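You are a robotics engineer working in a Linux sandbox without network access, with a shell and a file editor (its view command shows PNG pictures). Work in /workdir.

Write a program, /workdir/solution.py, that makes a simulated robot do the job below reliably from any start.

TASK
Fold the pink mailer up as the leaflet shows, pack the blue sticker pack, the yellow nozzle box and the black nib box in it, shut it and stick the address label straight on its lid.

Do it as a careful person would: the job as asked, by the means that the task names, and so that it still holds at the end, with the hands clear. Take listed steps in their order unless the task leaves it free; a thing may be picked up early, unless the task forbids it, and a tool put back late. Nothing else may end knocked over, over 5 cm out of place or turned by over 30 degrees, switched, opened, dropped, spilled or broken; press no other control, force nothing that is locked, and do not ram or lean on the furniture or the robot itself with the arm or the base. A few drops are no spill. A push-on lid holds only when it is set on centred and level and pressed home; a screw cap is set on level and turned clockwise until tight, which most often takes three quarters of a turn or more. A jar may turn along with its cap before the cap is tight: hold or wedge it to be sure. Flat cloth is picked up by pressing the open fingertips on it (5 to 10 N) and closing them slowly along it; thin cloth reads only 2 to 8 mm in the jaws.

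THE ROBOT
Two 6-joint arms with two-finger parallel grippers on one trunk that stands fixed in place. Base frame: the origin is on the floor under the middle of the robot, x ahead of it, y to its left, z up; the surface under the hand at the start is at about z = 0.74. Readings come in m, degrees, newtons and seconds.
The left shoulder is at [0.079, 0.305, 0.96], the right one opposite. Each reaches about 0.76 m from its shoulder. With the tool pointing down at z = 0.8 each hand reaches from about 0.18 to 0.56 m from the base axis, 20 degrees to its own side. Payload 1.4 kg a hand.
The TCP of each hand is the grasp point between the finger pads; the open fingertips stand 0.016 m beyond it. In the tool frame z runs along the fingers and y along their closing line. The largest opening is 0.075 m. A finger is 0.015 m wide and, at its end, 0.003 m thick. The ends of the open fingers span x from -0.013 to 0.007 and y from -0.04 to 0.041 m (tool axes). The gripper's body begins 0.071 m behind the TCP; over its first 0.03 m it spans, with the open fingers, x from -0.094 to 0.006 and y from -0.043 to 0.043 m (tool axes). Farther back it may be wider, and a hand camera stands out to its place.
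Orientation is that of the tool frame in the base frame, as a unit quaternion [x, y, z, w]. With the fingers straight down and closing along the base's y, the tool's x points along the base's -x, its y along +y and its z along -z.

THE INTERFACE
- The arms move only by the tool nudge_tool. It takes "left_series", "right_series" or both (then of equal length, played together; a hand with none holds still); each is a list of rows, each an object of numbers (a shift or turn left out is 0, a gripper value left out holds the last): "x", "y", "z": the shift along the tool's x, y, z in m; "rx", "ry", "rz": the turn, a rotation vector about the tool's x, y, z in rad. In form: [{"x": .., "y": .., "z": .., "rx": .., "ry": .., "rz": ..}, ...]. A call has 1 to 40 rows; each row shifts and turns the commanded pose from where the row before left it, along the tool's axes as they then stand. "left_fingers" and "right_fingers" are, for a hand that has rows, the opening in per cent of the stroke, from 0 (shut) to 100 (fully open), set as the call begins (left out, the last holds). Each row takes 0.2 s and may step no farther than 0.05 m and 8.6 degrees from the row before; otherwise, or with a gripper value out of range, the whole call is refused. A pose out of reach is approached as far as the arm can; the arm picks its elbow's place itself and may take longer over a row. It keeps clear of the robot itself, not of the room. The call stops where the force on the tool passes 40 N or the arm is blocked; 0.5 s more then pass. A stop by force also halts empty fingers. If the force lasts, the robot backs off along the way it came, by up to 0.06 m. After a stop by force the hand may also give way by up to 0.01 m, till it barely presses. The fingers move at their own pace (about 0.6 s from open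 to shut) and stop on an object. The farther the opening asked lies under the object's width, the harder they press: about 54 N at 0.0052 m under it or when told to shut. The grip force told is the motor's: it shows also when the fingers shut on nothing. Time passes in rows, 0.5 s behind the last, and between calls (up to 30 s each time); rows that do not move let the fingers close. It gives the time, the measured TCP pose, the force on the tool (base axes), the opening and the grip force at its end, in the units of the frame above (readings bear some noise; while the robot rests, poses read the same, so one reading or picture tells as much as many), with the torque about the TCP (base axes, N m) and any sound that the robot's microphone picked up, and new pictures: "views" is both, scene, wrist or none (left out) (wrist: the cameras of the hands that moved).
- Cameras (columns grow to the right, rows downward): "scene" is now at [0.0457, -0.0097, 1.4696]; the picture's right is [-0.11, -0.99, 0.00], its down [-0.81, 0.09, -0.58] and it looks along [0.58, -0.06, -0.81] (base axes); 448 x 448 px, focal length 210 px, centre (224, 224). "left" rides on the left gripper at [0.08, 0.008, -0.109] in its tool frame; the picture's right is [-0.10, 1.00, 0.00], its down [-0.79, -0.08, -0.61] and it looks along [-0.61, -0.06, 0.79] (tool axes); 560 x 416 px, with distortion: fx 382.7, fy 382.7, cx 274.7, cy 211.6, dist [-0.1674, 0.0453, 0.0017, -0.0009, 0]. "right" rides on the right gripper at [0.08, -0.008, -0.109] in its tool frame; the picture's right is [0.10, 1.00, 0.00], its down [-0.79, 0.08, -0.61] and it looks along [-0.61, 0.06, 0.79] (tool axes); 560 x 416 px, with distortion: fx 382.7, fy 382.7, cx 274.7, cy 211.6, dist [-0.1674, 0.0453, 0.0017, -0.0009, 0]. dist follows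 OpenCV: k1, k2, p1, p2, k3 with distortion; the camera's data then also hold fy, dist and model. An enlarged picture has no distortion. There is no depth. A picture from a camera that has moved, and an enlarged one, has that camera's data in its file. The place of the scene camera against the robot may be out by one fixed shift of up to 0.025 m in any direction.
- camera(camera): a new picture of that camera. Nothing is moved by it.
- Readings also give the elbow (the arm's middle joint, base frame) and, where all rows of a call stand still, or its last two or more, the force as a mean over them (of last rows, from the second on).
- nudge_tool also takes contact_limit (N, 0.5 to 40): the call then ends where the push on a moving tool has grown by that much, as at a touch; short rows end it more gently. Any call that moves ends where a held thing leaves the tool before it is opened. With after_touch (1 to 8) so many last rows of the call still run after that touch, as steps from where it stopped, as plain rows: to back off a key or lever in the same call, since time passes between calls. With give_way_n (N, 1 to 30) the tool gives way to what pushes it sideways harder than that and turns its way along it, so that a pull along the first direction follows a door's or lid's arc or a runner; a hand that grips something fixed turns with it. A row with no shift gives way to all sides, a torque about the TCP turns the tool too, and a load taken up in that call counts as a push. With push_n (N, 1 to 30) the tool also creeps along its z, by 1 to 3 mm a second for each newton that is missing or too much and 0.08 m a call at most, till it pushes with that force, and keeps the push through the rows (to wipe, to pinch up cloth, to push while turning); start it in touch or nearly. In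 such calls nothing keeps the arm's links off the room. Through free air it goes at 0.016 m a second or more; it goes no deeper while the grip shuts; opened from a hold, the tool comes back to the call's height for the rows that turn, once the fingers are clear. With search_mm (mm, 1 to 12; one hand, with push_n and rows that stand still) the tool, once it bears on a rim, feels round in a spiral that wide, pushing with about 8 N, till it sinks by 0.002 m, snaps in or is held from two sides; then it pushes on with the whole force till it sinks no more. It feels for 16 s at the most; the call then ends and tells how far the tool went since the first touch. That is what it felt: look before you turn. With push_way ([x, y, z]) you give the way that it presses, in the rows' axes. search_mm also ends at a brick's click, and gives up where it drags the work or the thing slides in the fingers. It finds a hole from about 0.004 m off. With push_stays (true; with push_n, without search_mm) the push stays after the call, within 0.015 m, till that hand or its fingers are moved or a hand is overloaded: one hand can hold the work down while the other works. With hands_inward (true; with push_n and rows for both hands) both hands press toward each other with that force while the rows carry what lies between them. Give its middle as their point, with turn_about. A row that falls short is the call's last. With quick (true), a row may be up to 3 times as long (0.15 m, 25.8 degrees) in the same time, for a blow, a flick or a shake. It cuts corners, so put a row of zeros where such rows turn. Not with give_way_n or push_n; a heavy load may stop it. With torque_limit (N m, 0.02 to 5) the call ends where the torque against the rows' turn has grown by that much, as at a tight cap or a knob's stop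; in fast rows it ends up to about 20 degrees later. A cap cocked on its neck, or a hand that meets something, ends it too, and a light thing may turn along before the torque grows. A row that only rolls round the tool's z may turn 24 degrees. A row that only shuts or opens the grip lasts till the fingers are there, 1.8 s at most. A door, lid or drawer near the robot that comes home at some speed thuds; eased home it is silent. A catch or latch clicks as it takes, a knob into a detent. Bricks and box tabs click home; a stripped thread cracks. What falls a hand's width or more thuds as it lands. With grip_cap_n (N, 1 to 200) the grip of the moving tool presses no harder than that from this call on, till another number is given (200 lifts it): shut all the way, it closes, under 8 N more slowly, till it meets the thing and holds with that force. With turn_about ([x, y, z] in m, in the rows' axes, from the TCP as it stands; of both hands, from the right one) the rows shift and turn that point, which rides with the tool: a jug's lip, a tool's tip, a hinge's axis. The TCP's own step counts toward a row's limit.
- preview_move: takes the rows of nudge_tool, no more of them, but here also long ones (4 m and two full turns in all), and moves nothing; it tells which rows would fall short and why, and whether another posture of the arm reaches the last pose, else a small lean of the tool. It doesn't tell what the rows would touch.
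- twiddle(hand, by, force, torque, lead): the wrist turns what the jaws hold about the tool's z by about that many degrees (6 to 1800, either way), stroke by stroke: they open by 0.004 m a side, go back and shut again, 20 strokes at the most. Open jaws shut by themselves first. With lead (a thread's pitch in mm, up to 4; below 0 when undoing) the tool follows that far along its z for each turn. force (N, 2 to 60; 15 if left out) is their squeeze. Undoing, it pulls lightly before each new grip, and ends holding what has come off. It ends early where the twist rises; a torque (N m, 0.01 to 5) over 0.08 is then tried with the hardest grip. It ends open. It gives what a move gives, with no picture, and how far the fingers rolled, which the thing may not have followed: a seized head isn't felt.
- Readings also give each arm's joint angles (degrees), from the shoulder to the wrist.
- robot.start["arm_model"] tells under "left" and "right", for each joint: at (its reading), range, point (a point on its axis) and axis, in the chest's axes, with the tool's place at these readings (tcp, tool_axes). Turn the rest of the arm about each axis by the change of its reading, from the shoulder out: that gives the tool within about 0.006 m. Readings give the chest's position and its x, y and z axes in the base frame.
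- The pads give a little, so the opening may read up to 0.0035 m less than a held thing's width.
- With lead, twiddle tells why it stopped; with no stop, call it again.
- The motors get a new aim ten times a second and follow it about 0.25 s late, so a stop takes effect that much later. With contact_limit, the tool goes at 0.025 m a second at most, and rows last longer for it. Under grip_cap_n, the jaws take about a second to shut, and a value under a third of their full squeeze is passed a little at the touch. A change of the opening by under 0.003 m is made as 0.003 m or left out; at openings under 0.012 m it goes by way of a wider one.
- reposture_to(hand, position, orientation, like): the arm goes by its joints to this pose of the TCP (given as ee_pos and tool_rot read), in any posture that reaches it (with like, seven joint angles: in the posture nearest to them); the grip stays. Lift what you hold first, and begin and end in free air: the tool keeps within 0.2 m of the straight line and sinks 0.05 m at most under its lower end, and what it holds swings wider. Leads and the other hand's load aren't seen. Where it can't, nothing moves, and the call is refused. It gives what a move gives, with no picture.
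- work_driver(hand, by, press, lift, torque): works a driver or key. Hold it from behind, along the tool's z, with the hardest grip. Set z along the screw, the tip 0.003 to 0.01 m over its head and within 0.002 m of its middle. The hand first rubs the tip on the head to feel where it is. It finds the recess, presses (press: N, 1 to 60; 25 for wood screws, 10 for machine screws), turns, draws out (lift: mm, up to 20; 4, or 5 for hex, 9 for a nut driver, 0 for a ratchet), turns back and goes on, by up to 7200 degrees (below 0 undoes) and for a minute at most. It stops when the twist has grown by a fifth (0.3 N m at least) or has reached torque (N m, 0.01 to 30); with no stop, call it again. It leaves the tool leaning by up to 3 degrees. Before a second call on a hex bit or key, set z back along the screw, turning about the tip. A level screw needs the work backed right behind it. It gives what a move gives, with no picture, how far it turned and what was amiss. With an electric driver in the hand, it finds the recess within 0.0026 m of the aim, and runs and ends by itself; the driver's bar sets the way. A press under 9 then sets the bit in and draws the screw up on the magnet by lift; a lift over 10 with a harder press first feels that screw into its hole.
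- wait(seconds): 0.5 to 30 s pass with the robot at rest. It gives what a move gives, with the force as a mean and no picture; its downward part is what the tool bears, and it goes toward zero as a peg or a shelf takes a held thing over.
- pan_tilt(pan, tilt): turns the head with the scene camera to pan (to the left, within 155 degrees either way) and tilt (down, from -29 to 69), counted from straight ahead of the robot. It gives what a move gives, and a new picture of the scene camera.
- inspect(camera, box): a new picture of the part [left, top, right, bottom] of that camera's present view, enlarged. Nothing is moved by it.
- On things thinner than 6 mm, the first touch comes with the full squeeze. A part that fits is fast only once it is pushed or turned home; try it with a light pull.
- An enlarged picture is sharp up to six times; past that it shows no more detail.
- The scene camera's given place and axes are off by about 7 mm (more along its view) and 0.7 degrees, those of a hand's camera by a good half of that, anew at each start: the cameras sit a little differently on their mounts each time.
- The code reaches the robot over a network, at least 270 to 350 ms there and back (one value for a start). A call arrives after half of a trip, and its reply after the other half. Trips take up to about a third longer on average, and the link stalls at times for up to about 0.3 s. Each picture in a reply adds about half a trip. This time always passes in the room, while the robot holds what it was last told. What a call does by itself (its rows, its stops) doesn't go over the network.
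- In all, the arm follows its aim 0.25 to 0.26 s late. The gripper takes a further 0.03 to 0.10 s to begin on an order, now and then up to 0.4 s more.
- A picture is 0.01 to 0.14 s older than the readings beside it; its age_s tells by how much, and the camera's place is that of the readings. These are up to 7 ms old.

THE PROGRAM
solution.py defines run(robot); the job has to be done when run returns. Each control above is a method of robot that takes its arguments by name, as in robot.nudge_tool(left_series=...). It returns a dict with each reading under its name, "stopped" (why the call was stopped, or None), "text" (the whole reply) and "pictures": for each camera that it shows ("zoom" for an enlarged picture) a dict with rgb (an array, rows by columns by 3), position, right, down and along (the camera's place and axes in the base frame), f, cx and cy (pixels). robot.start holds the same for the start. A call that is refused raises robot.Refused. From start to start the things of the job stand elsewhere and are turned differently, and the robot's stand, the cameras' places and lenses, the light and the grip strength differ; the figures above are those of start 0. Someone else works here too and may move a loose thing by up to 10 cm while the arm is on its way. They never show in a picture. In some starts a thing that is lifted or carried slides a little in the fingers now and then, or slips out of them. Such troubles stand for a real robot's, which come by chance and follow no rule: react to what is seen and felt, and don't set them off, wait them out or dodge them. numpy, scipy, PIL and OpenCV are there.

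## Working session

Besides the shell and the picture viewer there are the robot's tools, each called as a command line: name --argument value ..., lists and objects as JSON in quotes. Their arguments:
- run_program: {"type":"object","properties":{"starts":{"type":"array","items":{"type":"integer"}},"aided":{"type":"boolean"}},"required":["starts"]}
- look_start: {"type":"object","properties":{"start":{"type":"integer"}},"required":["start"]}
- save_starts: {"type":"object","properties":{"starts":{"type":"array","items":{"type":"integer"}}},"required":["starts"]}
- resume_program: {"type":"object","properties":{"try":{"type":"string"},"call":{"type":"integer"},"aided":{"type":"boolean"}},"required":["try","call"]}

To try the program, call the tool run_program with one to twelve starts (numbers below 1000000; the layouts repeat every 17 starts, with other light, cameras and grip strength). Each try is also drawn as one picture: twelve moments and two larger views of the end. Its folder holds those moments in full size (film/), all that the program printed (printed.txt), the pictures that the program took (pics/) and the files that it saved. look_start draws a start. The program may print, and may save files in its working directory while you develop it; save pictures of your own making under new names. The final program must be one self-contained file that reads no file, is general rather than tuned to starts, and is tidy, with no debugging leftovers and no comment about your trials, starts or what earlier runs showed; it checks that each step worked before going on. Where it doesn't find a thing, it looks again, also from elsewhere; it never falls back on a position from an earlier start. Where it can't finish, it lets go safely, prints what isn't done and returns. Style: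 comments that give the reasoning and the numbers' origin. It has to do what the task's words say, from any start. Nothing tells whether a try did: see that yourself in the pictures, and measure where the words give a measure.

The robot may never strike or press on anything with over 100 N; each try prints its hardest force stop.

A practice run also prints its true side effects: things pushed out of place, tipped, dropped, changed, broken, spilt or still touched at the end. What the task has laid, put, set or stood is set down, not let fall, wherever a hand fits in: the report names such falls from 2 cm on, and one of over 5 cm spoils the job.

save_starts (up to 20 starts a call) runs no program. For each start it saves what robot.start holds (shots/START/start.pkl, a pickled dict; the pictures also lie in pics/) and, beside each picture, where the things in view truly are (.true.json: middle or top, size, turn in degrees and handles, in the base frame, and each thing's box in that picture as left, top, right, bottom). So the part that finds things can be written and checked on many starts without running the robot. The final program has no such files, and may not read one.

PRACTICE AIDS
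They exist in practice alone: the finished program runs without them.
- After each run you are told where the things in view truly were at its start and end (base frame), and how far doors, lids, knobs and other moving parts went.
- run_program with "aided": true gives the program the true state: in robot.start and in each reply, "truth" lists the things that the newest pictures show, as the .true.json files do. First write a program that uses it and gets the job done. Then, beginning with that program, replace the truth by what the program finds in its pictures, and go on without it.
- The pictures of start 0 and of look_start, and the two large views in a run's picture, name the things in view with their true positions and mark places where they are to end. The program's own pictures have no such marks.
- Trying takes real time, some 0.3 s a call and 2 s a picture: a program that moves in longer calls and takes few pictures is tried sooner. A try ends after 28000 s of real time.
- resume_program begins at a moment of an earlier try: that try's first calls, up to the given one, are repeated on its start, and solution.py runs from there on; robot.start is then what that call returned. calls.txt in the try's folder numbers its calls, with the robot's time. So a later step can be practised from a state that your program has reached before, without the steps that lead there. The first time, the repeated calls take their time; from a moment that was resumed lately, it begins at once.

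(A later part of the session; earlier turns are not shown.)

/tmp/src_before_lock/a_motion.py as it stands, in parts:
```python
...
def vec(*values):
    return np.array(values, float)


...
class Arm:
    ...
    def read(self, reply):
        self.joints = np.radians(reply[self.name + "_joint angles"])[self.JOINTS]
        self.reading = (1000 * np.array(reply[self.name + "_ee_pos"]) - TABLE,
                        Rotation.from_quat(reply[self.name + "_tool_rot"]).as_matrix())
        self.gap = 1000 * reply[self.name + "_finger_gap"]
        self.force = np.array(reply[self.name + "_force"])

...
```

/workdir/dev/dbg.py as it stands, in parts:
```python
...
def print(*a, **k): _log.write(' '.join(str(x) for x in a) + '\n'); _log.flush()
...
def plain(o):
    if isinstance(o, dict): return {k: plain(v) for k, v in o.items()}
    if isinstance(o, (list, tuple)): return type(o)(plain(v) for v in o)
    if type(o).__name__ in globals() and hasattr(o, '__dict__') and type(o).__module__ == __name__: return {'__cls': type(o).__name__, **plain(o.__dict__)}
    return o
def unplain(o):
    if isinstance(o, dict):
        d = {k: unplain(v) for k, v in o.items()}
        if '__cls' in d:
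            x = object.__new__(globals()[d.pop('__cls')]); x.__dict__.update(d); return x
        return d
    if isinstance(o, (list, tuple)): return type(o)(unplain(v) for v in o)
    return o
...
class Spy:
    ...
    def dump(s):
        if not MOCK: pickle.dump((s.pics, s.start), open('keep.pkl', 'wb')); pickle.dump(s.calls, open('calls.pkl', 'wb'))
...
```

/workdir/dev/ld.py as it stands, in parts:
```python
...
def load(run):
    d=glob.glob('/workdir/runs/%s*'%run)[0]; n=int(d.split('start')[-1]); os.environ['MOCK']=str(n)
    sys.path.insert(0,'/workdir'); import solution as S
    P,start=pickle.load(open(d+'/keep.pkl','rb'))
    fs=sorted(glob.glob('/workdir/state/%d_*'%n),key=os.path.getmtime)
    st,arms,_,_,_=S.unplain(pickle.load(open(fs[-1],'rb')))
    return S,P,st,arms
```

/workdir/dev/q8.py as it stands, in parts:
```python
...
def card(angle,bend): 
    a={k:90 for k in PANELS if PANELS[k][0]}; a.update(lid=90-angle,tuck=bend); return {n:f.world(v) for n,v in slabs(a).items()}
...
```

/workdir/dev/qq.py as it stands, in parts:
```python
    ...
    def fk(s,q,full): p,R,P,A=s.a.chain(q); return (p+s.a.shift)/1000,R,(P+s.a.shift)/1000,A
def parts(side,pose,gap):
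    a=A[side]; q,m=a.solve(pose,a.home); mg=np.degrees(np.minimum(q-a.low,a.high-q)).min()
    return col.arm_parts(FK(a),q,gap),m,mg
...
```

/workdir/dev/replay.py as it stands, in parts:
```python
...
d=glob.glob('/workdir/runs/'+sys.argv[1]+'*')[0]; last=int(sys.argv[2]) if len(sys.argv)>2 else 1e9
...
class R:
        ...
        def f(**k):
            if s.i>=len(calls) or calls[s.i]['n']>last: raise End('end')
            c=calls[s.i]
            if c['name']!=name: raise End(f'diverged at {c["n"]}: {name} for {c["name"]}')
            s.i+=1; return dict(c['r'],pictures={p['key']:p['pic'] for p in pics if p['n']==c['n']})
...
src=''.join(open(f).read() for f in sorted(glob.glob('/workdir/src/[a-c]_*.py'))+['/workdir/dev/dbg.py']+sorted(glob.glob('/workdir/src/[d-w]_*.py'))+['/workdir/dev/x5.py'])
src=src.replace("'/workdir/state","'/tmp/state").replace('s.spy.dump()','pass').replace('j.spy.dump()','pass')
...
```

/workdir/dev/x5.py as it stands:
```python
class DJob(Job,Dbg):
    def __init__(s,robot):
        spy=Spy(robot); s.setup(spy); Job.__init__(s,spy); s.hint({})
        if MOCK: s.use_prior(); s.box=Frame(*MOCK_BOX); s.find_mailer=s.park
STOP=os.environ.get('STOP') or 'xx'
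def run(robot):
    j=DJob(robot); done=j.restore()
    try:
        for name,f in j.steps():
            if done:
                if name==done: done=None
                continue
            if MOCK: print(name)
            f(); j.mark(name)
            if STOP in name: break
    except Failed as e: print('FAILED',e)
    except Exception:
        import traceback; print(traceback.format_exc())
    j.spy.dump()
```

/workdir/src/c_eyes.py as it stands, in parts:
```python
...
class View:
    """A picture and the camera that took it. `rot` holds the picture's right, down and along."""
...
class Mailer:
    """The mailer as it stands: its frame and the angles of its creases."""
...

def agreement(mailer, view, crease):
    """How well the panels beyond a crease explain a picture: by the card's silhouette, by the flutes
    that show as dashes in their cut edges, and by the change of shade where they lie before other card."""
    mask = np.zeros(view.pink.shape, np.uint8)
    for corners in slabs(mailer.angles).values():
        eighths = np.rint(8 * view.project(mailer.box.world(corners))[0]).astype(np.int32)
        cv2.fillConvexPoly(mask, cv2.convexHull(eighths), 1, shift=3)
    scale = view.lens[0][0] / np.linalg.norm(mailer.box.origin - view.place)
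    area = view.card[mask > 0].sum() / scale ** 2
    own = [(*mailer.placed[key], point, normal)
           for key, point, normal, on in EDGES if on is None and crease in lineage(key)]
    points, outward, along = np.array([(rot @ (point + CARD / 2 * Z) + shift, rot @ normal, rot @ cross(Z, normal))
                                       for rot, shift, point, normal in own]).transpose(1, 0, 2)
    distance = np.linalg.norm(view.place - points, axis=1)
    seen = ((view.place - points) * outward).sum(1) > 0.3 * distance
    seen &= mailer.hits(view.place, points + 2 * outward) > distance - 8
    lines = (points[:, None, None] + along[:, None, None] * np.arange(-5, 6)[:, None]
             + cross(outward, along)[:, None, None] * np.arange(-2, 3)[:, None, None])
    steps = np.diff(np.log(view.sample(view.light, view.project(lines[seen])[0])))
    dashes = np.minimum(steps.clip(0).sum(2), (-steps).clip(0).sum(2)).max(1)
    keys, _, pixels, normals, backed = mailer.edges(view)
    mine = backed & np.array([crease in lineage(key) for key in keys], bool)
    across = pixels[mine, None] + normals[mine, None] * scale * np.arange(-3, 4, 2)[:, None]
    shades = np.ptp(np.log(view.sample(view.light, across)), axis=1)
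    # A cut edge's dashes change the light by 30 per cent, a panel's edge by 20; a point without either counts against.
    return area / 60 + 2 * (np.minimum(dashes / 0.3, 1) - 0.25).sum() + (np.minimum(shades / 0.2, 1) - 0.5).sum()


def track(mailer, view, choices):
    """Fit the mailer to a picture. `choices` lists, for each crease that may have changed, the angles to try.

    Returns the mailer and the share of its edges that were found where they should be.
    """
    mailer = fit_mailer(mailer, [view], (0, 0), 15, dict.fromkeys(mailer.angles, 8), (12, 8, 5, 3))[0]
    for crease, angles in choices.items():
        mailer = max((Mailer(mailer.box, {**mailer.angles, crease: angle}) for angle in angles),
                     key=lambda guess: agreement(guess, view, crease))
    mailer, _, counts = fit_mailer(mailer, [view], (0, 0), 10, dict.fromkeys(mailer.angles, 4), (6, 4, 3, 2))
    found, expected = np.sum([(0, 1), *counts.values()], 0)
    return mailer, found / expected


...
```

View /tmp/m.png

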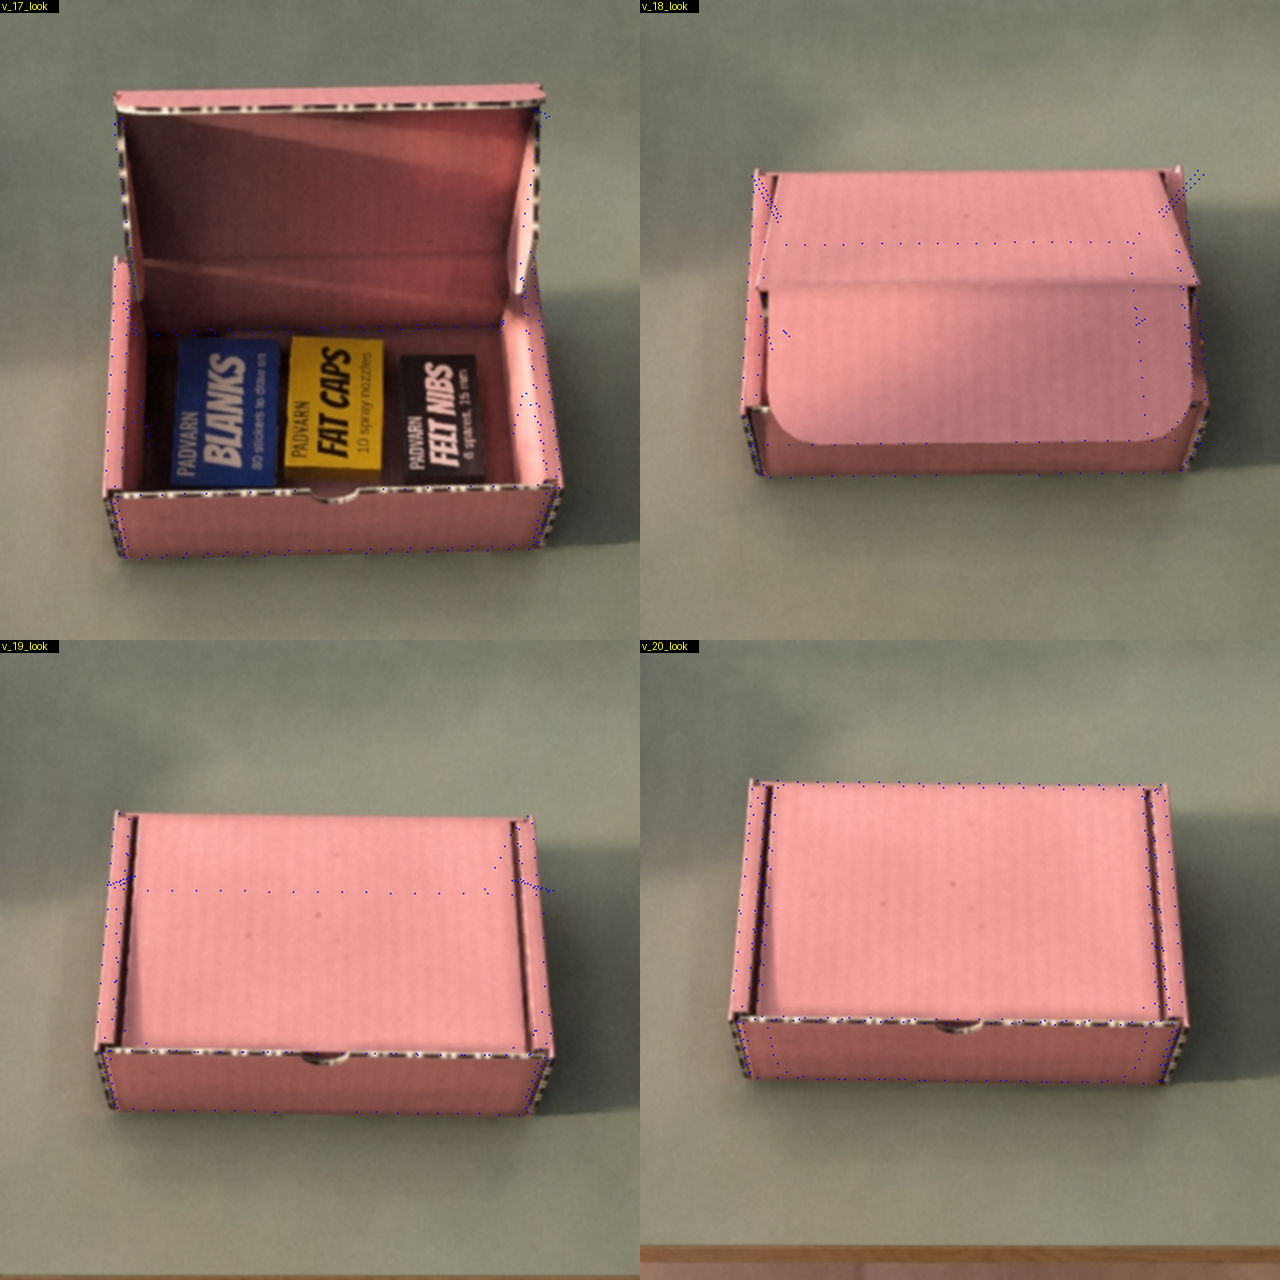

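```bash
cd /workdir; cat dev/replay.py; cat dev/lib.py; grep -n "def seen" -A32 dev/*.py | head -80; cat /tmp/sub.py
```

```text
# replay.py RUN [lastcall]: runs the dev build's vision on a recorded run (replies are the recorded ones)
import sys,os,pickle,glob,shutil,time
d=glob.glob('/workdir/runs/'+sys.argv[1]+'*')[0]; last=int(sys.argv[2]) if len(sys.argv)>2 else 1e9
w='/tmp/replay_'+os.path.basename(d); shutil.rmtree(w,ignore_errors=True); os.makedirs(w); os.chdir(w)
pics,start=pickle.load(open(d+'/keep.pkl','rb')); calls=pickle.load(open(d+'/calls.pkl','rb'))
class End(BaseException): pass
class R:
    class Refused(Exception): pass
    def __init__(s): s.start=start; s.i=0
    def __getattr__(s,name):
        def f(**k):
            if s.i>=len(calls) or calls[s.i]['n']>last: raise End('end')
            c=calls[s.i]
            if c['name']!=name: raise End(f'diverged at {c["n"]}: {name} for {c["name"]}')
            s.i+=1; return dict(c['r'],pictures={p['key']:p['pic'] for p in pics if p['n']==c['n']})
        return f
src=''.join(open(f).read() for f in sorted(glob.glob('/workdir/src/[a-c]_*.py'))+['/workdir/dev/dbg.py']+sorted(glob.glob('/workdir/src/[d-w]_*.py'))+['/workdir/dev/x5.py'])
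src=src.replace("'/workdir/state","'/tmp/state").replace('s.spy.dump()','pass').replace('j.spy.dump()','pass')
G={'__name__':'sol'}; exec(src,G)
try: G['run'](R())
except End as e: print(e)
print(w+'/log.txt')
import glob,os,sys,pickle
os.environ.setdefault('MOCK','0')
src=''.join(open(f).read() for f in sorted(glob.glob('/workdir/src/[a-c]_*.py')))+open('/workdir/dev/dbg.py').read()+''.join(open(f).read() for f in sorted(glob.glob('/workdir/src/[d-w]_*.py')))
exec(src)
dev/dbg.py:98:    def seen(s, m, share, creases, view):
dev/dbg.py-99-        s.save(view, 'look', m); f = truth_frame(s.spy.last); T = {KEY[t['name'][12:]]: t['now'] for t in s.spy.last.get('truth', []) if 'now' in t}
dev/dbg.py-100-        moved = s.box.local(m.box.origin)[:2]; old = s.box; s.box = m.box; s.st('look'); s.box = old
dev/dbg.py-101-        nm = lambda k: k if isinstance(k, str) else k[0] + 'LR'[k[1] > 0]
dev/dbg.py-102-        print(f'    seen {m.box.origin[:2].round()} y{m.box.yaw:.1f} moved {moved.round()} share {share:.2f}', *[f"{nm(k)}:{m.angles.get(k, 0):.0f}" for k in creases],
dev/dbg.py-103-              *[f"!{nm(k)}:{m.angles.get(k, 0):.0f}/{a:.0f}" for k, a in T.items() if abs(m.angles.get(k, 0) - a) > 10])
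dev/dbg.py-104-    def found(s, name, frame, score):
dev/dbg.py-105-        if MOCK: return
dev/dbg.py-106-        t = thing(s.spy.last, name); e = ''
dev/dbg.py-107-        if t and score > 0.25: e = f"err {frame.local(GAUGE[0].world(vec(*t['centre']) * 1000))[:2]} {wrap(t['yaw'] + GAUGE[0].yaw - 90 * (name != 'address label') - frame.yaw, 180):.1f}"
dev/dbg.py-108-        print(f'    [{s.spy.n}] {name[:4]} {frame.origin[:2].round()} {frame.yaw:.0f} s{score:.2f}', e)
dev/dbg.py-109-    def goods(s, *names):
dev/dbg.py-110-        if MOCK or not s.spy.start.get('truth'): return
dev/dbg.py-111-        s.spy.camera(camera='scene')
dev/dbg.py-112-        for n in names:
dev/dbg.py-113-            t = thing(s.spy.last, n)
dev/dbg.py-114-            if t: print('   ', n, s.box.local(GAUGE[0].world(vec(*t['centre']) * 1000 - TABLE)), round(wrap(t['yaw'] + GAUGE[0].yaw - s.box.yaw, 180), 1), t['tilt'])
dev/dbg.py-115-    def mark(s, name):
dev/dbg.py-116-        """store the state for resume_program"""
dev/dbg.py-117-        if MOCK: pickle.dumps(unplain(plain(s.rig.arm)) and plain((s.box, s.rig.arm))); return
dev/dbg.py-118-        d = {k: v for k, v in s.__dict__.items() if k not in ('rig', 'spy', 'robot', 'eyes', 'scene0')}
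dev/dbg.py-119-        e = {k: v for k, v in s.eyes.__dict__.items() if k not in ('rig', 'robot')} if hasattr(s, 'eyes') else {}
dev/dbg.py-120-        os.makedirs('/workdir/state', exist_ok=True)
dev/dbg.py-121-        pickle.dump(plain((d, s.rig.arm, e, s.spy.n, name)), open('/workdir/state/%d_%.1f.pkl' % (START, s.spy.last['t']), 'wb'))
dev/dbg.py-122-        print(f'== {name}: call {s.spy.n} t={s.spy.last["t"]:.0f}'); s.spy.dump()
dev/dbg.py-123-    def restore(s):
dev/dbg.py-124-        t = s.spy.start['t']
dev/dbg.py-125-        if MOCK or t < 1: return None
dev/dbg.py-126-        c = [(abs(float(f.split('_')[1][:-4]) - t), -os.path.getmtime('/workdir/state/' + f), f) for f in os.listdir('/workdir/state') if f.startswith('%d_' % START)]
dev/dbg.py-127-        d, arms, e, n, name = unplain(pickle.load(open('/workdir/state/' + min(c)[2], 'rb')))
dev/dbg.py-128-        s.__dict__.update(d); s.rig.arm.update(arms); s.spy.n = n; s.rig.take(s.spy.start)
dev/dbg.py-129-        GAUGE[0] = s.gauge
dev/dbg.py-130-        print('resumed after', name, min(c)[0]); return name
def sub(f,*pairs):
    s=open('/workdir/src/'+f).read()
    for a,b in pairs:
        assert s.count(a)==1,(f,a,s.count(a))
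        s=s.replace(a,b)
    open('/workdir/src/'+f,'w').write(s)
def between(f,a,b,new):
    s=open('/workdir/src/'+f).read(); i=s.index(a); j=s.index(b,i) if b else len(s)
    open('/workdir/src/'+f,'w').write(s[:i]+new+s[j:])
```

```bash
cd /workdir; cat src/d_hands.py; sed -n '/^\[278\]/,/^\[290\]/p' runs/071_start218/log.txt; grep -n "fold the tuck" -B22 runs/071_start218/log.txt | cut -c1-170
```

```text
class Hands:
    """Moves that all steps share. Places are in the box frame."""

    def at(self, place, rot, force=ZERO, point=TIP):
        return self.box.pose(vec(*place), rot, force, point)

    def felt(self, side):
        """Where the point that the hand was last aimed by has got to."""
        arm = self.rig.arm[side]
        return self.box.local(arm.here(arm.aim.point).place)

    def way_to(self, side, pose, height):
        """Straight up to `height`, across and down to `pose`."""
        now = self.rig.arm[side].aim
        rise = [p.moved(max(0.0, height - p.at(TIP)[2]) * Z) for p in (now, pose)]
        return rise + [pose]

    def hop(self, poses, height, gaps=None, **options):
        for side in self.rig.adrift & set(poses):
            self.rig.move(side, self.way_to(side, poses[side], height)[0])
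            self.rig.anchor(side)
        return self.rig.go({side: self.way_to(side, pose, height) for side, pose in poses.items()},
                           gaps=gaps, **options)

    def unload(self, side):
        """End a push before the hand leaves, or its sprung-back arm would drag the card."""
        return self.rig.move(side, self.rig.arm[side].aim.moved())

    def insist(self, side, pose, step=45.0, **options):
        """A move with card in the fingers. Card that gives way counts as a lost hold and stops the call."""
        return any(self.rig.move(side, pose, step, **options) for _ in range(3))

    def let_go(self):
        """End all pushes, open the fingers and draw them back out of the work."""
        arms = self.rig.arm
        self.rig.go({s: arm.here() for s, arm in arms.items()})
        self.rig.go({s: arm.aim for s, arm in arms.items()}, gaps={s: arm.gap + 25 for s, arm in arms.items()}, hold=3)
        self.rig.go({s: arm.aim.moved(60 * Z - 30 * arm.aim.rot[:, 2]) for s, arm in arms.items()}, 20)

    def take_stand(self, side, pose, place, rot, force, height):
        """This hand goes to `pose`; the other holds the card down at `place` with its shut fingertips."""
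        work, hold = self.way_to(side, pose, height), self.way_to(-side, self.at((*place, 14), rot), height)
        # The working hand makes room before the other comes in.
        self.rig.go({side: work, -side: hold[:1] + hold}, gaps={side: WIDE, -side: 0})
        self.st('hop') #dbg
        self.press(-side, place, rot, force)

    def press(self, side, place, rot, force):
        self.rig.move(side, [self.at((*place, 8), rot), self.at((*place, CARD), rot, -5 * Z)], 6, hold=1)
        self.rig.move(side, self.at((*place, self.felt(side)[2]), rot, (4 - force) * Z))
[278]over r(2,50,251.3)F(-1,0,1)g62 
[279]lowered r(-2,-83,134.5)F(0,-1,2)g62 lid=50 tuck=65
[280]ready r(-2,-83,134.3)F(1,-0,3)g62 l(1,69,53.6)F(2,9,-1)g0 bW=91
[281]((-59,112,18,5),([1.4,-8.3,-3.5])) r(-0,-53,115.5)F(3,-5,1)g63 l(1,65,54.7)F(-0,6,0)g0 lid=47 tuck=104
[282]((-51,103,13,5),([1.4,-5.,-1.9])) r(-1,-50,104.9)F(-1,-1,2)g62 l(0,64,54.5)F(1,4,-0)g0 Lt=90 Rt=88 Rw=93 lid=50 tuck=112
[283]((-51,99,13,5),([1.6,-3.6,-3.1])) r(-1,-51,102.1)F(-1,1,4)g62 l(0,64,54.5)F(1,5,-0)g0 
[284]((-51,84,16,5),([2.4,-1.1,-3.8])) r(-2,-53,87.8)F(1,-1,6)g62 l(0,64,54.5)F(1,4,0)g0 lid=60
[285]takenover r(-1,6,104.7)F(1,-1,3)g75 l(1,71,54.7)F(0,7,-1)g0 lid=63 tuck=95 |2,2 y-1 t0
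[286]home r(5,-7,77.8)F(2,-4,14)g75 l(1,70,54.6)F(1,4,-1)g0 fW=91 lid=87 tuck=50 |7,-4 y-1 t0
[288]released r(1,-2,198.9)F(0,-2,-3)g75 lid=54 tuck=54 |6,-3 y-1 t0
[290]look 
173-[245]swept r(119,38,152.0)F(3,8,-1)g46 l(-61,63,186.1)F(-3,-5,7)g2 Rw=38 |-1,-5 y-2 t0
174-[246]swept r(83,29,154.0)F(3,-4,0)g46 l(-59,62,186.3)F(-2,-1,6)g2 Rw=113 |-0,-5 y-2 t0
175-[247]swept r(59,59,152.8)F(3,-6,0)g46 l(-61,63,185.9)F(1,-3,8)g2 Rw=172 |2,-1 y1 t0
176-[248]clamped r(59,61,150.2)F(1,6,1)g7 l(-61,65,188.1)F(-0,0,-1)g3 
177-[252]wing r(122,62,221.5)F(-1,-8,-2)g50 Rw=95
178-[254]look  |1,-2 y-0 t0
179-    seen [418.  -1.] y0.2 moved [-1.  2.] share 0.78 wingR:99
180-== fold the right wing: call 254 t=608
181-[257]lidheld l(-126,82,149.9)F(-0,4,0)g48 r(64,63,191.9)F(0,1,1)g2  |1,-2 y-0 t0
182-[258]swept l(-117,39,149.8)F(-3,7,1)g47 r(63,62,189.4)F(4,-5,8)g2 Lw=43 |2,-4 y2 t0
183-[259]swept l(-81,29,150.8)F(-2,-3,1)g48 r(62,62,190.0)F(3,2,9)g2 Lw=114 |2,-4 y2 t0
184-[260]swept l(-59,58,150.7)F(-2,-7,0)g48 r(63,62,189.4)F(2,-2,8)g2 Lw=172
185-[261]clamped l(-58,61,149.7)F(-1,7,1)g7 r(62,64,191.3)F(1,-1,1)g3 
186-[265]wing l(-120,64,220.3)F(0,-4,-1)g50 Lw=95
187-[267]look 
188-    seen [419.   1.] y0.5 moved [-1.  1.] share 0.75 wingL:97
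189-== fold the left wing: call 267 t=637
190-[271]50 l(-44,43,216.6)F(-2,1,8)g2 Li=90 lid=4 tuck=48 |1,-1 y-0 t3
191-[272]100 l(-44,36,201.3)F(-1,0,7)g2 lid=3 tuck=83 |1,0 y-0 t2
192-[275]tuck l(-109,16,242.9)F(1,4,0)g30 lid=-1 tuck=47 |3,0 y-0 t0
193-[277]look 
194-    seen [419.  -1.] y0.8 moved [ 2. -0.] share 0.73 tuck:47
195:== fold the tuck: call 277 t=668
```

```bash
cd /workdir; for f in runs/0[5-7]*/log.txt; do if grep -q "takenover" $f; then echo $f; grep -E "\(\(-51,(99|84)|takenover|\]home .*lid|released" $f | cut -c1-150; fi; done | tail -90
```

```text
runs/051_start9/log.txt
[207]takenover r(-1,5,97.7)F(-0,-3,3)g75 l(-1,72,55.4)F(-1,-8,0)g0 lid=71 tuck=89 |1,2 y-1 t0
[208]home r(7,-3,71.1)F(4,-6,27)g74 l(-1,71,55.8)F(-1,-6,0)g0 lid=87 tuck=40 |6,-0 y-1 t0
[210]released r(-1,8,168.3)F(1,-1,-2)g75 lid=55 tuck=50 |0,9 y0 t0
runs/052_start9/log.txt
[206]takenover r(-3,36,123.2)F(3,-3,15)g75 l(-0,72,55.0)F(2,5,-0)g0 tuck=81 |1,-2 y1 t8
[207]home r(-2,54,104.1)F(4,-5,30)g75 l(-1,93,50.4)F(-0,7,-4)g0 bW=85 lid=57 |2,1 y2 t23
[209]released r(1,9,169.2)F(1,-1,-3)g75 bW=89 lid=23 tuck=62 |6,-39 y1 t5
runs/053_start9/log.txt
[202]((-51,99,13,5),([-0.6,-0.3,-0.5])) r(0,-52,99.5)F(1,-2,4)g62 l(-0,67,53.9)F(1,6,-1)g0 tuck=112
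[203]((-51,84,16,5),([0.4,-3.7,-1.4])) r(-0,-48,85.4)F(1,-4,4)g62 l(-0,67,53.9)F(0,6,-1)g0 lid=62 tuck=119
[205]takenover r(-1,7,101.4)F(1,-1,5)g75 l(-1,68,53.7)F(-1,-1,0)g0 tuck=105 |1,-5 y0 t0
[206]home r(6,-7,74.1)F(1,-3,16)g75 l(-1,68,53.9)F(1,-2,-0)g0 lid=91 tuck=88 |6,-13 y0 t0
[208]released r(1,-0,195.3)F(1,-1,-2)g75  |5,-11 y0 t0
runs/061_start7/log.txt
[297]((-51,99,13,5),([-0.8,-2.4,-0.6])) r(-0,-51,99.6)F(5,-5,4)g62 l(-1,65,51.1)F(1,6,-0)g0 lid=55 tuck=113
[298]((-51,84,16,5),([-0.4,-1.5,-2.])) r(-1,-52,86.0)F(2,-3,7)g62 l(-1,65,51.0)F(-0,6,-1)g0 lid=63 tuck=115
[299]takenover r(-0,2,93.5)F(1,-1,3)g75 l(-1,67,51.3)F(3,11,-2)g0 lid=74 tuck=102 |2,-1 y-0 t0
[300]home r(2,-6,72.2)F(4,-6,23)g75 l(-1,67,50.9)F(1,3,0)g0 lid=92 tuck=88 |4,-5 y-1 t0
[302]released r(0,-2,189.5)F(-1,-1,-1)g75  |3,-4 y-1 t0
runs/063_start60/log.txt
[279]((-51,99,13,5),([0.4,-1.4,-1.6])) r(0,-53,100.6)F(3,-2,4)g62 l(1,65,51.6)F(0,6,0)g0 tuck=117 |2,-5 y-1 t0
[280]((-51,84,16,5),([2.,-4.3,-1.6])) r(-1,-50,85.6)F(1,-2,4)g62 l(1,65,51.6)F(1,6,0)g0 lid=60 tuck=124 |2,-5 y-1 t0
[281]takenover r(-2,8,104.1)F(0,-0,5)g75 l(1,70,52.6)F(-1,-4,0)g0 tuck=110 |2,-6 y-2 t0
[282]home r(3,-5,74.6)F(0,-1,12)g75 l(1,70,52.5)F(-1,-2,0)g0 lid=91 tuck=89 |5,-11 y-2 t0
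[284]released r(-0,-1,197.0)F(0,-2,-2)g75  |5,-11 y-2 t0
runs/067_start27/log.txt
[286]((-51,99,13,5),([0.3,-2.8,-1.5])) r(0,-50,100.5)F(2,-3,5)g62 l(0,66,54.4)F(-0,4,-0)g0 lid=52 tuck=113
[287]((-51,84,16,5),([1.3,-2.8,-2.])) r(-1,-50,86.0)F(4,-6,4)g62 l(0,67,54.4)F(0,5,-0)g0 lid=60 tuck=116
[288]takenover r(-1,10,105.0)F(-0,0,6)g75 l(0,71,55.2)F(-0,-6,1)g0 tuck=104 |0,1 y0 t0
[289]home r(7,-7,73.2)F(1,-1,10)g75 l(0,72,55.2)F(-1,-3,-0)g0 lid=91 tuck=89 |4,-5 y-1 t0
[291]released r(1,0,195.1)F(-1,-0,-1)g75  |3,-5 y-1 t0
runs/067_start35/log.txt
[306]((-51,99,13,5),([1.3,-2.2,-2.])) r(-1,-50,101.0)F(0,-3,4)g62 l(1,67,54.4)F(-2,-3,0)g0 tuck=112 |-0,2 y-1 t0
[307]((-51,84,16,5),([1.9,-3.2,-2.])) r(-1,-49,86.0)F(2,-2,4)g62 l(1,67,54.5)F(-2,-1,-0)g0 lid=60 tuck=117 |-0,2 y-1 t0
[308]takenover r(-2,10,103.4)F(1,0,5)g75 l(1,70,53.6)F(0,2,-1)g0 tuck=104 |0,2 y-1 t0
[309]home r(5,-6,72.2)F(-0,-2,12)g75 l(1,70,53.7)F(0,2,-1)g0 lid=91 tuck=89 |4,-7 y-2 t0
[311]released r(-1,0,194.7)F(0,1,-2)g75  |4,-6 y-2 t0
runs/068_start21/log.txt
[288]((-51,99,13,5),([1.1,-1.3,-1.])) r(-1,-51,100.0)F(2,-1,3)g62 l(0,66,55.0)F(-0,4,-0)g0  |-1,1 y-0 t0
[289]((-51,84,16,5),([1.7,-3.4,-2.4])) r(-2,-49,86.4)F(2,-3,4)g62 l(0,66,54.9)F(-0,3,0)g0 lid=62 tuck=117 |-1,1 y-0 t0
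[290]takenover r(-3,10,104.3)F(2,-2,6)g75 l(-1,70,55.1)F(2,6,-1)g0 tuck=104 |-1,2 y-0 t0
[291]home r(5,-4,74.3)F(2,-3,13)g75 l(-1,69,55.1)F(1,5,-1)g0 lid=91 tuck=88 |4,-7 y-1 t0
[293]released r(-1,0,197.5)F(0,-2,-2)g75  |4,-6 y-1 t0
runs/071_start218/log.txt
[283]((-51,99,13,5),([1.6,-3.6,-3.1])) r(-1,-51,102.1)F(-1,1,4)g62 l(0,64,54.5)F(1,5,-0)g0 
[284]((-51,84,16,5),([2.4,-1.1,-3.8])) r(-2,-53,87.8)F(1,-1,6)g62 l(0,64,54.5)F(1,4,0)g0 lid=60
[285]takenover r(-1,6,104.7)F(1,-1,3)g75 l(1,71,54.7)F(0,7,-1)g0 lid=63 tuck=95 |2,2 y-1 t0
[286]home r(5,-7,77.8)F(2,-4,14)g75 l(1,70,54.6)F(1,4,-1)g0 fW=91 lid=87 tuck=50 |7,-4 y-1 t0
[288]released r(1,-2,198.9)F(0,-2,-3)g75 lid=54 tuck=54 |6,-3 y-1 t0
[296]((-51,99,13,5),([0.1,1.3,-0.9])) r(2,-55,99.9)F(2,-4,3)g62 l(2,66,55.8)F(1,6,0)g0  |-0,2 y-1 t0
[297]((-51,84,16,5),([1.9,-1.5,-2.2])) r(-0,-51,86.2)F(1,-3,4)g62 l(2,67,55.6)F(0,6,-1)g0 bW=90 lid=66 tuck=110 |-0,2 y-1 t0
[298]takenover r(3,-0,97.8)F(-1,1,1)g75 l(2,71,55.7)F(2,10,-1)g0 lid=72 tuck=102 |0,-2 y-2 t0
[299]home r(8,-11,73.9)F(1,-4,9)g75 l(2,72,55.9)F(1,-2,0)g0 bW=91 fW=89 lid=91 tuck=88 |1,-4 y-2 t0
[301]released r(1,-1,198.7)F(1,-0,-3)g75  |1,-3 y-2 t0
[309]((-51,99,13,5),([-0.6,0.6,-0.2])) r(1,-60,99.2)F(0,-0,2)g62 l(0,60,56.2)F(1,3,0)g0  |1,-6 y-0 t0
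[310]((-51,84,16,5),([0.4,0.4,-1.7])) r(-0,-59,85.7)F(0,1,1)g62 l(0,60,56.2)F(0,3,-0)g0  |1,-6 y-0 t0
[311]takenover r(9,-7,93.7)F(2,-3,0)g75 l(1,72,57.2)F(-1,-4,-0)g0  |1,2 y-0 t0
[314]released r(2,0,197.3)F(-2,1,-2)g75  |-4,7 y-0 t0
runs/071_start226/log.txt
[318]((-51,99,13,5),([1.3,-3.5,-1.2])) r(-3,-51,100.2)F(-2,3,2)g62 l(-1,64,55.5)F(-0,4,1)g0 Lw=88 lid=54
[319]((-51,84,16,5),([2.1,-2.1,-3.3])) r(-3,-53,87.3)F(0,-0,3)g62 l(-1,64,55.5)F(1,5,-1)g0 lid=61 tuck=114
[320]takenover r(-2,10,106.3)F(2,-0,4)g75 l(-1,70,55.8)F(1,5,-1)g0 tuck=104 |2,3 y0 t0
[321]home r(7,-7,74.8)F(0,-1,13)g75 l(-1,70,55.8)F(0,3,-1)g0 lid=91 tuck=88 |8,-7 y-1 t0
[323]released r(1,-1,199.9)F(2,-2,-4)g75  |7,-6 y-1 t0
```

```bash
cd /workdir; cat src/b_mailer.py; cat dev/dbg.py | sed -n 1,97p
```

```text
# The blank's die line, measured in pictures: for each panel its parent, its crease (a point and the
# way in which the panel runs out from it) and its outline. Side panels are given for the right side.
CARD = 3.0
MIDDLE_PANELS = {
    "floor": (None, None, None, [(-103, -64), (103, -64), (103, 64), (-103, 64)]),
    "front": ("floor", (0, -64), (0, -1), [(-100, -135), (100, -135), (100, -64), (-100, -64)]),
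    "back": ("floor", (0, 64), (0, 1), [(-100, 64), (100, 64), (100, 135), (-100, 135)]),
    "lid": ("back", (0, 135), (0, 1), [(-92.5, 135), (92.5, 135), (92.5, 260), (-92.5, 260)]),
    "tuck": ("lid", (0, 260), (0, 1), [(-87.7, 260), (87.7, 260), (87.7, 305.5), (82, 319.6), (67.7, 325.5),
                                       (-67.7, 325.5), (-82, 319.6), (-87.7, 305.5)]),
}
SIDE_PANELS = {
    "front ear": ("front", (100, 0), (1, 0), [(100, -134), (135, -131), (159.5, -117), (159.5, -66), (100, -66)]),
    "back ear": ("back", (100, 0), (1, 0), [(100, 66), (159.5, 66), (159.5, 117), (135, 131), (100, 134)]),
    "outer": ("floor", (103, 0), (1, 0), [(103, -65), (174.3, -65), (174.3, 65), (103, 65)]),
    "top": ("outer", (174.3, 0), (1, 0), [(174.3, -61), (181, -61), (181, 61), (174.3, 61)]),
    "inner": ("top", (181, 0), (1, 0), [(181, -61), (249.4, -58), (249.4, 58), (181, 61)]),
    "wing": ("lid", (92.5, 0), (1, 0), [(92.5, 136), (112, 141), (130, 154), (144, 171), (154.5, 190),
                                        (154.5, 232), (92.5, 253)]),
}


def panel_table():
    """Panels by name, or by (name, side): parent, crease point, crease axis, outline."""
    table = {}
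    for side, panels in ((None, MIDDLE_PANELS), (LEFT, SIDE_PANELS), (RIGHT, SIDE_PANELS)):
        mirror = vec(side or 1, 1, 1)
        for name, (parent, point, way, outline) in panels.items():
            corners = np.column_stack([outline, np.zeros(len(outline))]) * mirror
            crease = (vec(*point, CARD / 2) * mirror, cross(vec(*way, 0) * mirror, Z)) if parent else (None, None)
            table[(name, side) if side else name] = ((parent, side) if parent in SIDE_PANELS else parent,
                                                     *crease, corners[::side or 1])
    return table


PANELS = panel_table()


def fold(angles):
    """Rotation and shift of each panel in the box frame when the creases stand at `angles`."""
    placed = {"floor": (np.eye(3), ZERO)}
    for key, (parent, point, axis, _) in PANELS.items():
        if parent:
            rot, shift = placed[parent]
            bend = turn(axis, angles.get(key, 0.0))
            placed[key] = rot @ bend, shift + rot @ (point - bend @ point)
    return placed


def slabs(angles):
    """The corners of each panel's two faces in the box frame."""
    return {key: np.r_[PANELS[key][3], PANELS[key][3] + CARD * Z] @ rot.T + shift
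            for key, (rot, shift) in fold(angles).items()}


# ---------------- development only ----------------
import os, pickle, builtins, sys
from PIL import Image
sys.path.insert(0, '/workdir/dev'); import things
np.set_printoptions(precision=1, suppress=True, linewidth=200)
MOCK = os.environ.get('MOCK')
START = int(MOCK) if MOCK else int(os.getcwd().split('start')[-1].split('_')[0])
VAR = START // 17
_log = sys.stdout if MOCK else open('log.txt', 'w')
def print(*a, **k): _log.write(' '.join(str(x) for x in a) + '\n'); _log.flush()
PRIOR = {LEFT: ([0, -.65, .65, -2.1, 1.7, -4.35], [-8, -7, -2.2]), RIGHT: ([.2, -1.1, .7, -2.05, 1.8, 0], [-8.3, 2.5, -3.7])}
SH = {'left ': 'L', 'right ': 'R', 'front ': 'f', 'back ': 'b', 'outer wall': 'o', 'inner wall': 'i', 'wall top': 't', 'lid wing': 'w', 'tuck flap': 'tuck', 'wall': 'W', 'ear': 'e'}
def thing(r, n):
    for t in r.get('truth', []):
        if t['name'] == n: return t
GAUGE = [Frame(0, 0, 90)]
def truth_frame(r):
    t = thing(r, 'pink mailer')
    return Frame(*GAUGE[0].world(vec(*t['centre']) * 1000)[:2], t['yaw'] + GAUGE[0].yaw) if t else None
def plain(o):
    if isinstance(o, dict): return {k: plain(v) for k, v in o.items()}
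    if isinstance(o, (list, tuple)): return type(o)(plain(v) for v in o)
    if type(o).__name__ in globals() and hasattr(o, '__dict__') and type(o).__module__ == __name__: return {'__cls': type(o).__name__, **plain(o.__dict__)}
    return o
def unplain(o):
    if isinstance(o, dict):
        d = {k: unplain(v) for k, v in o.items()}
        if '__cls' in d:
            x = object.__new__(globals()[d.pop('__cls')]); x.__dict__.update(d); return x
        return d
    if isinstance(o, (list, tuple)): return type(o)(unplain(v) for v in o)
    return o
KEY = {'front wall': 'front', 'back wall': 'back', 'lid': 'lid', 'tuck flap': 'tuck'}
for _s, _n in NAME.items():
    for _a, _b in (('outer wall', 'outer'), ('inner wall', 'inner'), ('wall top', 'top'), ('lid wing', 'wing'), ('front ear', 'front ear'), ('back ear', 'back ear')): KEY[_n + ' ' + _a] = (_b, _s)
class Spy:
    """wraps the robot: counts calls, logs odd replies, keeps pictures"""
    def __init__(s, robot): s.r = robot; s.start = robot.start; s.Refused = robot.Refused; s.n = s.nb = 0; s.pics = []; s.calls = []; s.last = robot.start; s.rig = None; s.ang = {}; s.tag = ''
    def __getattr__(s, name):
        def f(**k):
            if os.environ.get('HASH'): open(os.environ['HASH'], 'a').write(name + ' ' + str({a: np.round([list(x.values()) for x in b], 5).tolist() if 'series' in a else b for a, b in sorted(k.items())}) + '\n')
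            r = getattr(s.r, name)(**k); s.n += 1; s.last = {**s.last, **r}
            if not MOCK: s.calls.append(dict(n=s.n, name=name, k=k, r={a: b for a, b in r.items() if a not in ('pictures', 'arm_model')}))
            for l in r['text'].split('\n'):
                if l.strip() and not l.startswith(('left_', 'right_', 'chest', 'head', 't:', 'left joints', 'right joints')) and 'stops so far' not in l and name not in ('inspect', 'camera', 'preview_move', 'pan_tilt'): s.bad(l)
            for key, p in r.get('pictures', {}).items():
                if not MOCK:
                    s.pics.append(dict(n=s.n, key=key, pic=p, tag=s.tag, r={a: b for a, b in s.last.items() if a not in ('pictures', 'arm_model')}))
            return r
        return f
    def bad(s, l):
        s.nb += 1
        if s.nb < 40: print('  !!', s.n, l.replace('hand out of reach, approached as far as the arm can', 'short').replace('(the readings are from after the stop); the commanded pose is now the measured one', '')[:130])
        if s.nb == 60: raise Failed('too many odd replies')
    def dump(s):
        if not MOCK: pickle.dump((s.pics, s.start), open('keep.pkl', 'wb')); pickle.dump(s.calls, open('calls.pkl', 'wb'))
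class Dbg:
    def setup(s, spy):
        s.spy = spy; s.prev = {}; s.k = 0; s.mock_in = set()
    def use_prior(s):
        for side, a in s.rig.arm.items():
            a.offsets = np.radians(PRIOR[side][0]); a.shift = vec(*PRIOR[side][1]); a.rebase()
    def set_gauge(s):
        s.gauge = GAUGE[0]
        if MOCK or not truth_frame(s.spy.last): return
        f = truth_frame(s.spy.last); dy = s.box.yaw - f.yaw; s.gauge = GAUGE[0] = Frame(*(s.box.origin - turn(Z, dy) @ f.origin)[:2], 90 + dy)
        print('gauge', s.box.origin - f.origin, round(dy, 1), 'scene', s.scene_error[:3], np.degrees(s.scene_error[3:]))
    def relocate(s):
        f = truth_frame(s.spy.last)
        if f and not MOCK: s.box = f
    def st(s, tag, *sides):
        if MOCK: s.spy.r.report(tag); return
        a = {}
        for t in s.spy.last.get('truth', []):
            if 'now' in t:
                k = t['name'][12:]
                for x, y in SH.items(): k = k.replace(x, y)
                a[k] = t['now']
        o = ' '.join(f'{k}={v:.0f}' for k, v in sorted(a.items()) if abs(v - s.prev.get(k, 0)) > 1.4); s.prev.update({k: v for k, v in a.items() if abs(v - s.prev.get(k, 0)) > 1.4})
        f = truth_frame(s.spy.last); t = thing(s.spy.last, 'pink mailer')
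        if f:
            d = s.box.local(f.origin); y = f.yaw - s.box.yaw
            if np.linalg.norm(d) > 1.5 or abs(y) > 1 or t['tilt'] > 1: o += f" |{d[0]:.0f},{d[1]:.0f} y{y:.0f} t{t['tilt']}"
        hs = []
        for side in sides:
            arm = s.rig.arm[side]; p = s.box.local(arm.here(arm.aim.point).place); F = s.box.rot.T @ arm.force
            hs.append(f"{NAME[side][0]}({p[0]:.0f},{p[1]:.0f},{p[2]:.1f})F({F[0]:.0f},{F[1]:.0f},{F[2]:.0f})g{arm.gap:.0f}")
        print(f'[{s.spy.n}] {tag}'.replace('array','').replace(' ',''), *hs, o)
    def hint(s, angles):
        if MOCK: s.spy.r.angles.update(angles); s.spy.r.job = s
    def save(s, view, tag, mailer=None):
        im = np.ascontiguousarray(view.rgb.astype(np.uint8)); s.k += 1
        if mailer:
            for p in mailer.edges(view)[2][::2]: im[int(p[1] + .5), int(p[0] + .5)] = (0, 0, 255)
        Image.fromarray(im).save('v_%02d_%s.png' % (s.k, tag))
```

```bash
cd /workdir; cat > /tmp/t1.py <<'E'
exec(open('/workdir/dev/lib.py').read())
pics,start=pickle.load(open('/workdir/runs/071_start218/keep.pkl','rb'))
for p in pics:
    if p['n'] in (277,290,303,316):
        v=View(p['pic']); print(p['n'],p['key'],v.pink.shape, np.percentile(v.pink[:100],[5,50,95]).round(3).tolist(), np.percentile(v.pink[-100:],[5,50,95]).round(3).tolist(), v.rgb[:100].mean((0,1)), (v.card[:100]<0).mean())
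E
python3 /tmp/t1.py; ls -d runs/06[1-9]* runs/07*; cp -r src /tmp/src_071
```

```text
277 zoom (448, 448) [-0.063, -0.052, 0.293] [-0.069, -0.044, 0.199] [125.4 112.5 100.6] 0.7581026785714285
290 zoom (448, 448) [-0.07, -0.06, -0.048] [-0.07, -0.055, -0.04] [130.5 130.7 112.9] 1.0
303 zoom (448, 448) [-0.071, -0.061, -0.049] [-0.07, -0.054, -0.036] [130.7 131.  113.1] 1.0
316 zoom (448, 448) [-0.071, -0.061, -0.045] [-0.07, -0.05, 0.077] [134.8 134.3 115.7] 0.9972991071428572
runs/061_start7
runs/062_start7
runs/063_start35
runs/063_start60
runs/064_start60
runs/064_start7
runs/065_start18
runs/065_start19
runs/065_start27
runs/065_start60
runs/066_start19
runs/066_start27
runs/066_start29
runs/066_start31
runs/067_start27
runs/067_start35
runs/068_start21
runs/068_start23
runs/069_start23
runs/070_start201
runs/070_start209
runs/071_start218
runs/071_start226
```

```bash
cd /workdir; cat > /tmp/rp.py <<'E'
import sys,re
s=open('/workdir/dev/replay.py').read()
s=s.replace("G={'__name__':'sol'}","""src=src.replace("        mailer = max((Mailer(mailer.box", "        pickle.dump(plain((mailer.box, mailer.angles, view, choices)), open('/tmp/tr_%s_%d.pkl' % (os.path.basename(os.getcwd())[7:], len([f for f in os.listdir('.') if f.startswith('v_')])), 'wb')) if crease == list(choices)[0] else 0\\n        mailer = max((Mailer(mailer.box")
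G={'__name__':'sol'}""")
exec(s)
E
(time python3 /tmp/rp.py 071_start218) 2>&1 | tail -5 & (python3 /tmp/rp.py 071_start226 2>&1 | tail -2); wait; ls /tmp/tr_*
```

```text
/tmp/replay_071_start226/log.txt
/tmp/replay_071_start218/log.txt

real	0m35.205s
user	0m33.984s
sys	0m0.486s
/tmp/tr_071_start218_1.pkl
/tmp/tr_071_start218_14.pkl
/tmp/tr_071_start218_15.pkl
/tmp/tr_071_start218_16.pkl
/tmp/tr_071_start218_17.pkl
/tmp/tr_071_start218_18.pkl
/tmp/tr_071_start218_19.pkl
/tmp/tr_071_start218_2.pkl
/tmp/tr_071_start218_20.pkl
/tmp/tr_071_start218_3.pkl
/tmp/tr_071_start218_4.pkl
/tmp/tr_071_start218_5.pkl
/tmp/tr_071_start218_6.pkl
/tmp/tr_071_start218_7.pkl
/tmp/tr_071_start218_8.pkl
/tmp/tr_071_start226_17.pkl
/tmp/tr_071_start226_18.pkl
/tmp/tr_071_start226_19.pkl
/tmp/tr_071_start226_2.pkl
/tmp/tr_071_start226_20.pkl
/tmp/tr_071_start226_21.pkl
/tmp/tr_071_start226_3.pkl
/tmp/tr_071_start226_4.pkl
/tmp/tr_071_start226_5.pkl
/tmp/tr_071_start226_6.pkl
/tmp/tr_071_start226_7.pkl
/tmp/tr_071_start226_8.pkl
/tmp/tr_071_start226_9.pkl
```

```bash
cd /workdir; cat > /tmp/t2.py <<'E'
exec(open('/workdir/dev/lib.py').read())
import inspect as I
s=open('/workdir/src/c_eyes.py').read(); s=s[s.index('def agreement'):s.index('def track')].replace('return area / 60 + 2 * (np.minimum(dashes / 0.3, 1) - 0.25).sum() + (np.minimum(shades / 0.2, 1) - 0.5).sum()','return vec(area / 60 , 2 * (np.minimum(dashes / 0.3, 1) - 0.25).sum() , (np.minimum(shades / 0.2, 1) - 0.5).sum(), len(dashes), len(shades))').replace('def agreement','def parts')
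exec(s)
for f in sys.argv[1:]:
    box,ang,view,ch=unplain(pickle.load(open('/tmp/tr_%s.pkl'%f,'rb')))
    print(f, {k:round(ang[k]) for k in ('lid','tuck','back')})
    for a in (0,5,20,40,50,55,60,70,80,90,100):
        print(a, parts(Mailer(box,{**ang,'lid':a}),view,'lid'), parts(Mailer(box,{**ang,'lid':a,'tuck':55}),view,'lid'))
E
python3 /tmp/t2.py 071_start218_17 071_start218_18 071_start218_19
```

```text
071_start218_17 {'lid': 64, 'tuck': 77, 'back': 109}
0 [517.4  -7.2 -27.5  41.   89. ] [516.   -4.5 -35.4  47.   87. ]
5 [566.7   0.6 -15.3   7.   43. ] [565.   -0.3 -14.1  44.   52. ]
20 [501.2   5.3 -17.2   7.  100. ] [501.2  -4.2 -19.3  35.   95. ]
40 [458.7   2.  -19.3   6.  169. ] [434.8   2.  -21.4   6.  165. ]
50 [415.    2.3 -17.    5.  177. ] [371.9   2.3 -18.5   5.  174. ]
55 [401.3   2.4 -19.8   6.  182. ] [350.8   2.4 -19.7   6.  176. ]
60 [393.2  -0.9 -22.2   3.  180. ] [336.6  -0.6 -22.2   2.  178. ]
70 [391.2   0.  -22.1   0.  172. ] [326.    0.  -23.6   0.  171. ]
80 [405.9   0.    8.8   0.  165. ] [335.9   0.    8.6   0.  165. ]
90 [433.7   0.   -0.8   0.  159. ] [362.4   0.    0.7   0.  159. ]
100 [472.4   0.  -16.2   0.  118. ] [401.8   0.   -7.    0.  155. ]
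071_start218_18 {'lid': 54, 'tuck': 83, 'back': 118}
0 [474.6  -0.3 -11.7   5.   41. ] [473.7  -1.1 -10.6  40.   46. ]
5 [450.1  -0.3  29.7   5.   71. ] [449.7  -4.2  -4.2  38.   96. ]
20 [436.3   0.1  -5.2   5.  120. ] [424.4   0.1  -5.5   5.  116. ]
40 [336.2   4.4  49.5   6.  165. ] [272.5   4.4  64.7   6.  164. ]
50 [317.6   1.   27.1   3.  170. ] [237.7   1.2  28.5   2.  168. ]
55 [315.6   0.   68.4   0.  165. ] [230.2   0.   70.    0.  164. ]
60 [317.9   0.   51.4   0.  162. ] [228.    0.   51.7   0.  162. ]
70 [332.7   0.   23.9   0.  160. ] [238.2   0.   24.2   0.  160. ]
80 [361.7   0.   21.5   0.  119. ] [266.1   0.   16.8   0.  155. ]
90 [401.4   0.   20.1   0.   81. ] [307.6   0.    9.2   0.  151. ]
100 [419.8   0.   18.8   0.   65. ] [359.4   0.    9.    0.  135. ]
071_start218_19 {'lid': 77, 'tuck': 85, 'back': 91}
0 [302.5 -13.1 -24.1  61.   67. ] [304.4 -13.  -25.1  70.   74. ]
5 [305.7 -11.4 -22.7  59.   61. ] [307.9 -13.1 -21.3  68.   62. ]
20 [434.2   0.8 -21.2   7.   81. ] [432.2   1.3 -22.3  45.   79. ]
40 [562.8  -0.4 -20.2   5.   84. ] [562.8  -8.1 -21.4  31.   78. ]
50 [563.6  -1.4   6.4   5.  145. ] [563.6  -1.4   4.2   5.  137. ]
55 [564.1  -1.1  -0.9   5.  176. ] [564.1  -1.1  -8.1   5.  170. ]
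60 [564.4   0.9   0.2   5.  190. ] [564.4   0.9   6.9   5.  153. ]
70 [564.5   6.8  20.5   6.  210. ] [526.5   6.8  16.7   6.  170. ]
80 [564.5   0.4  15.5   4.  197. ] [491.2   0.7  18.6   3.  186. ]
90 [564.2   0.   63.4   0.  195. ] [478.6   0.   63.3   0.  185. ]
100 [564.5   0.   45.9   0.   98. ] [486.1   0.   42.3   0.  108. ]
```

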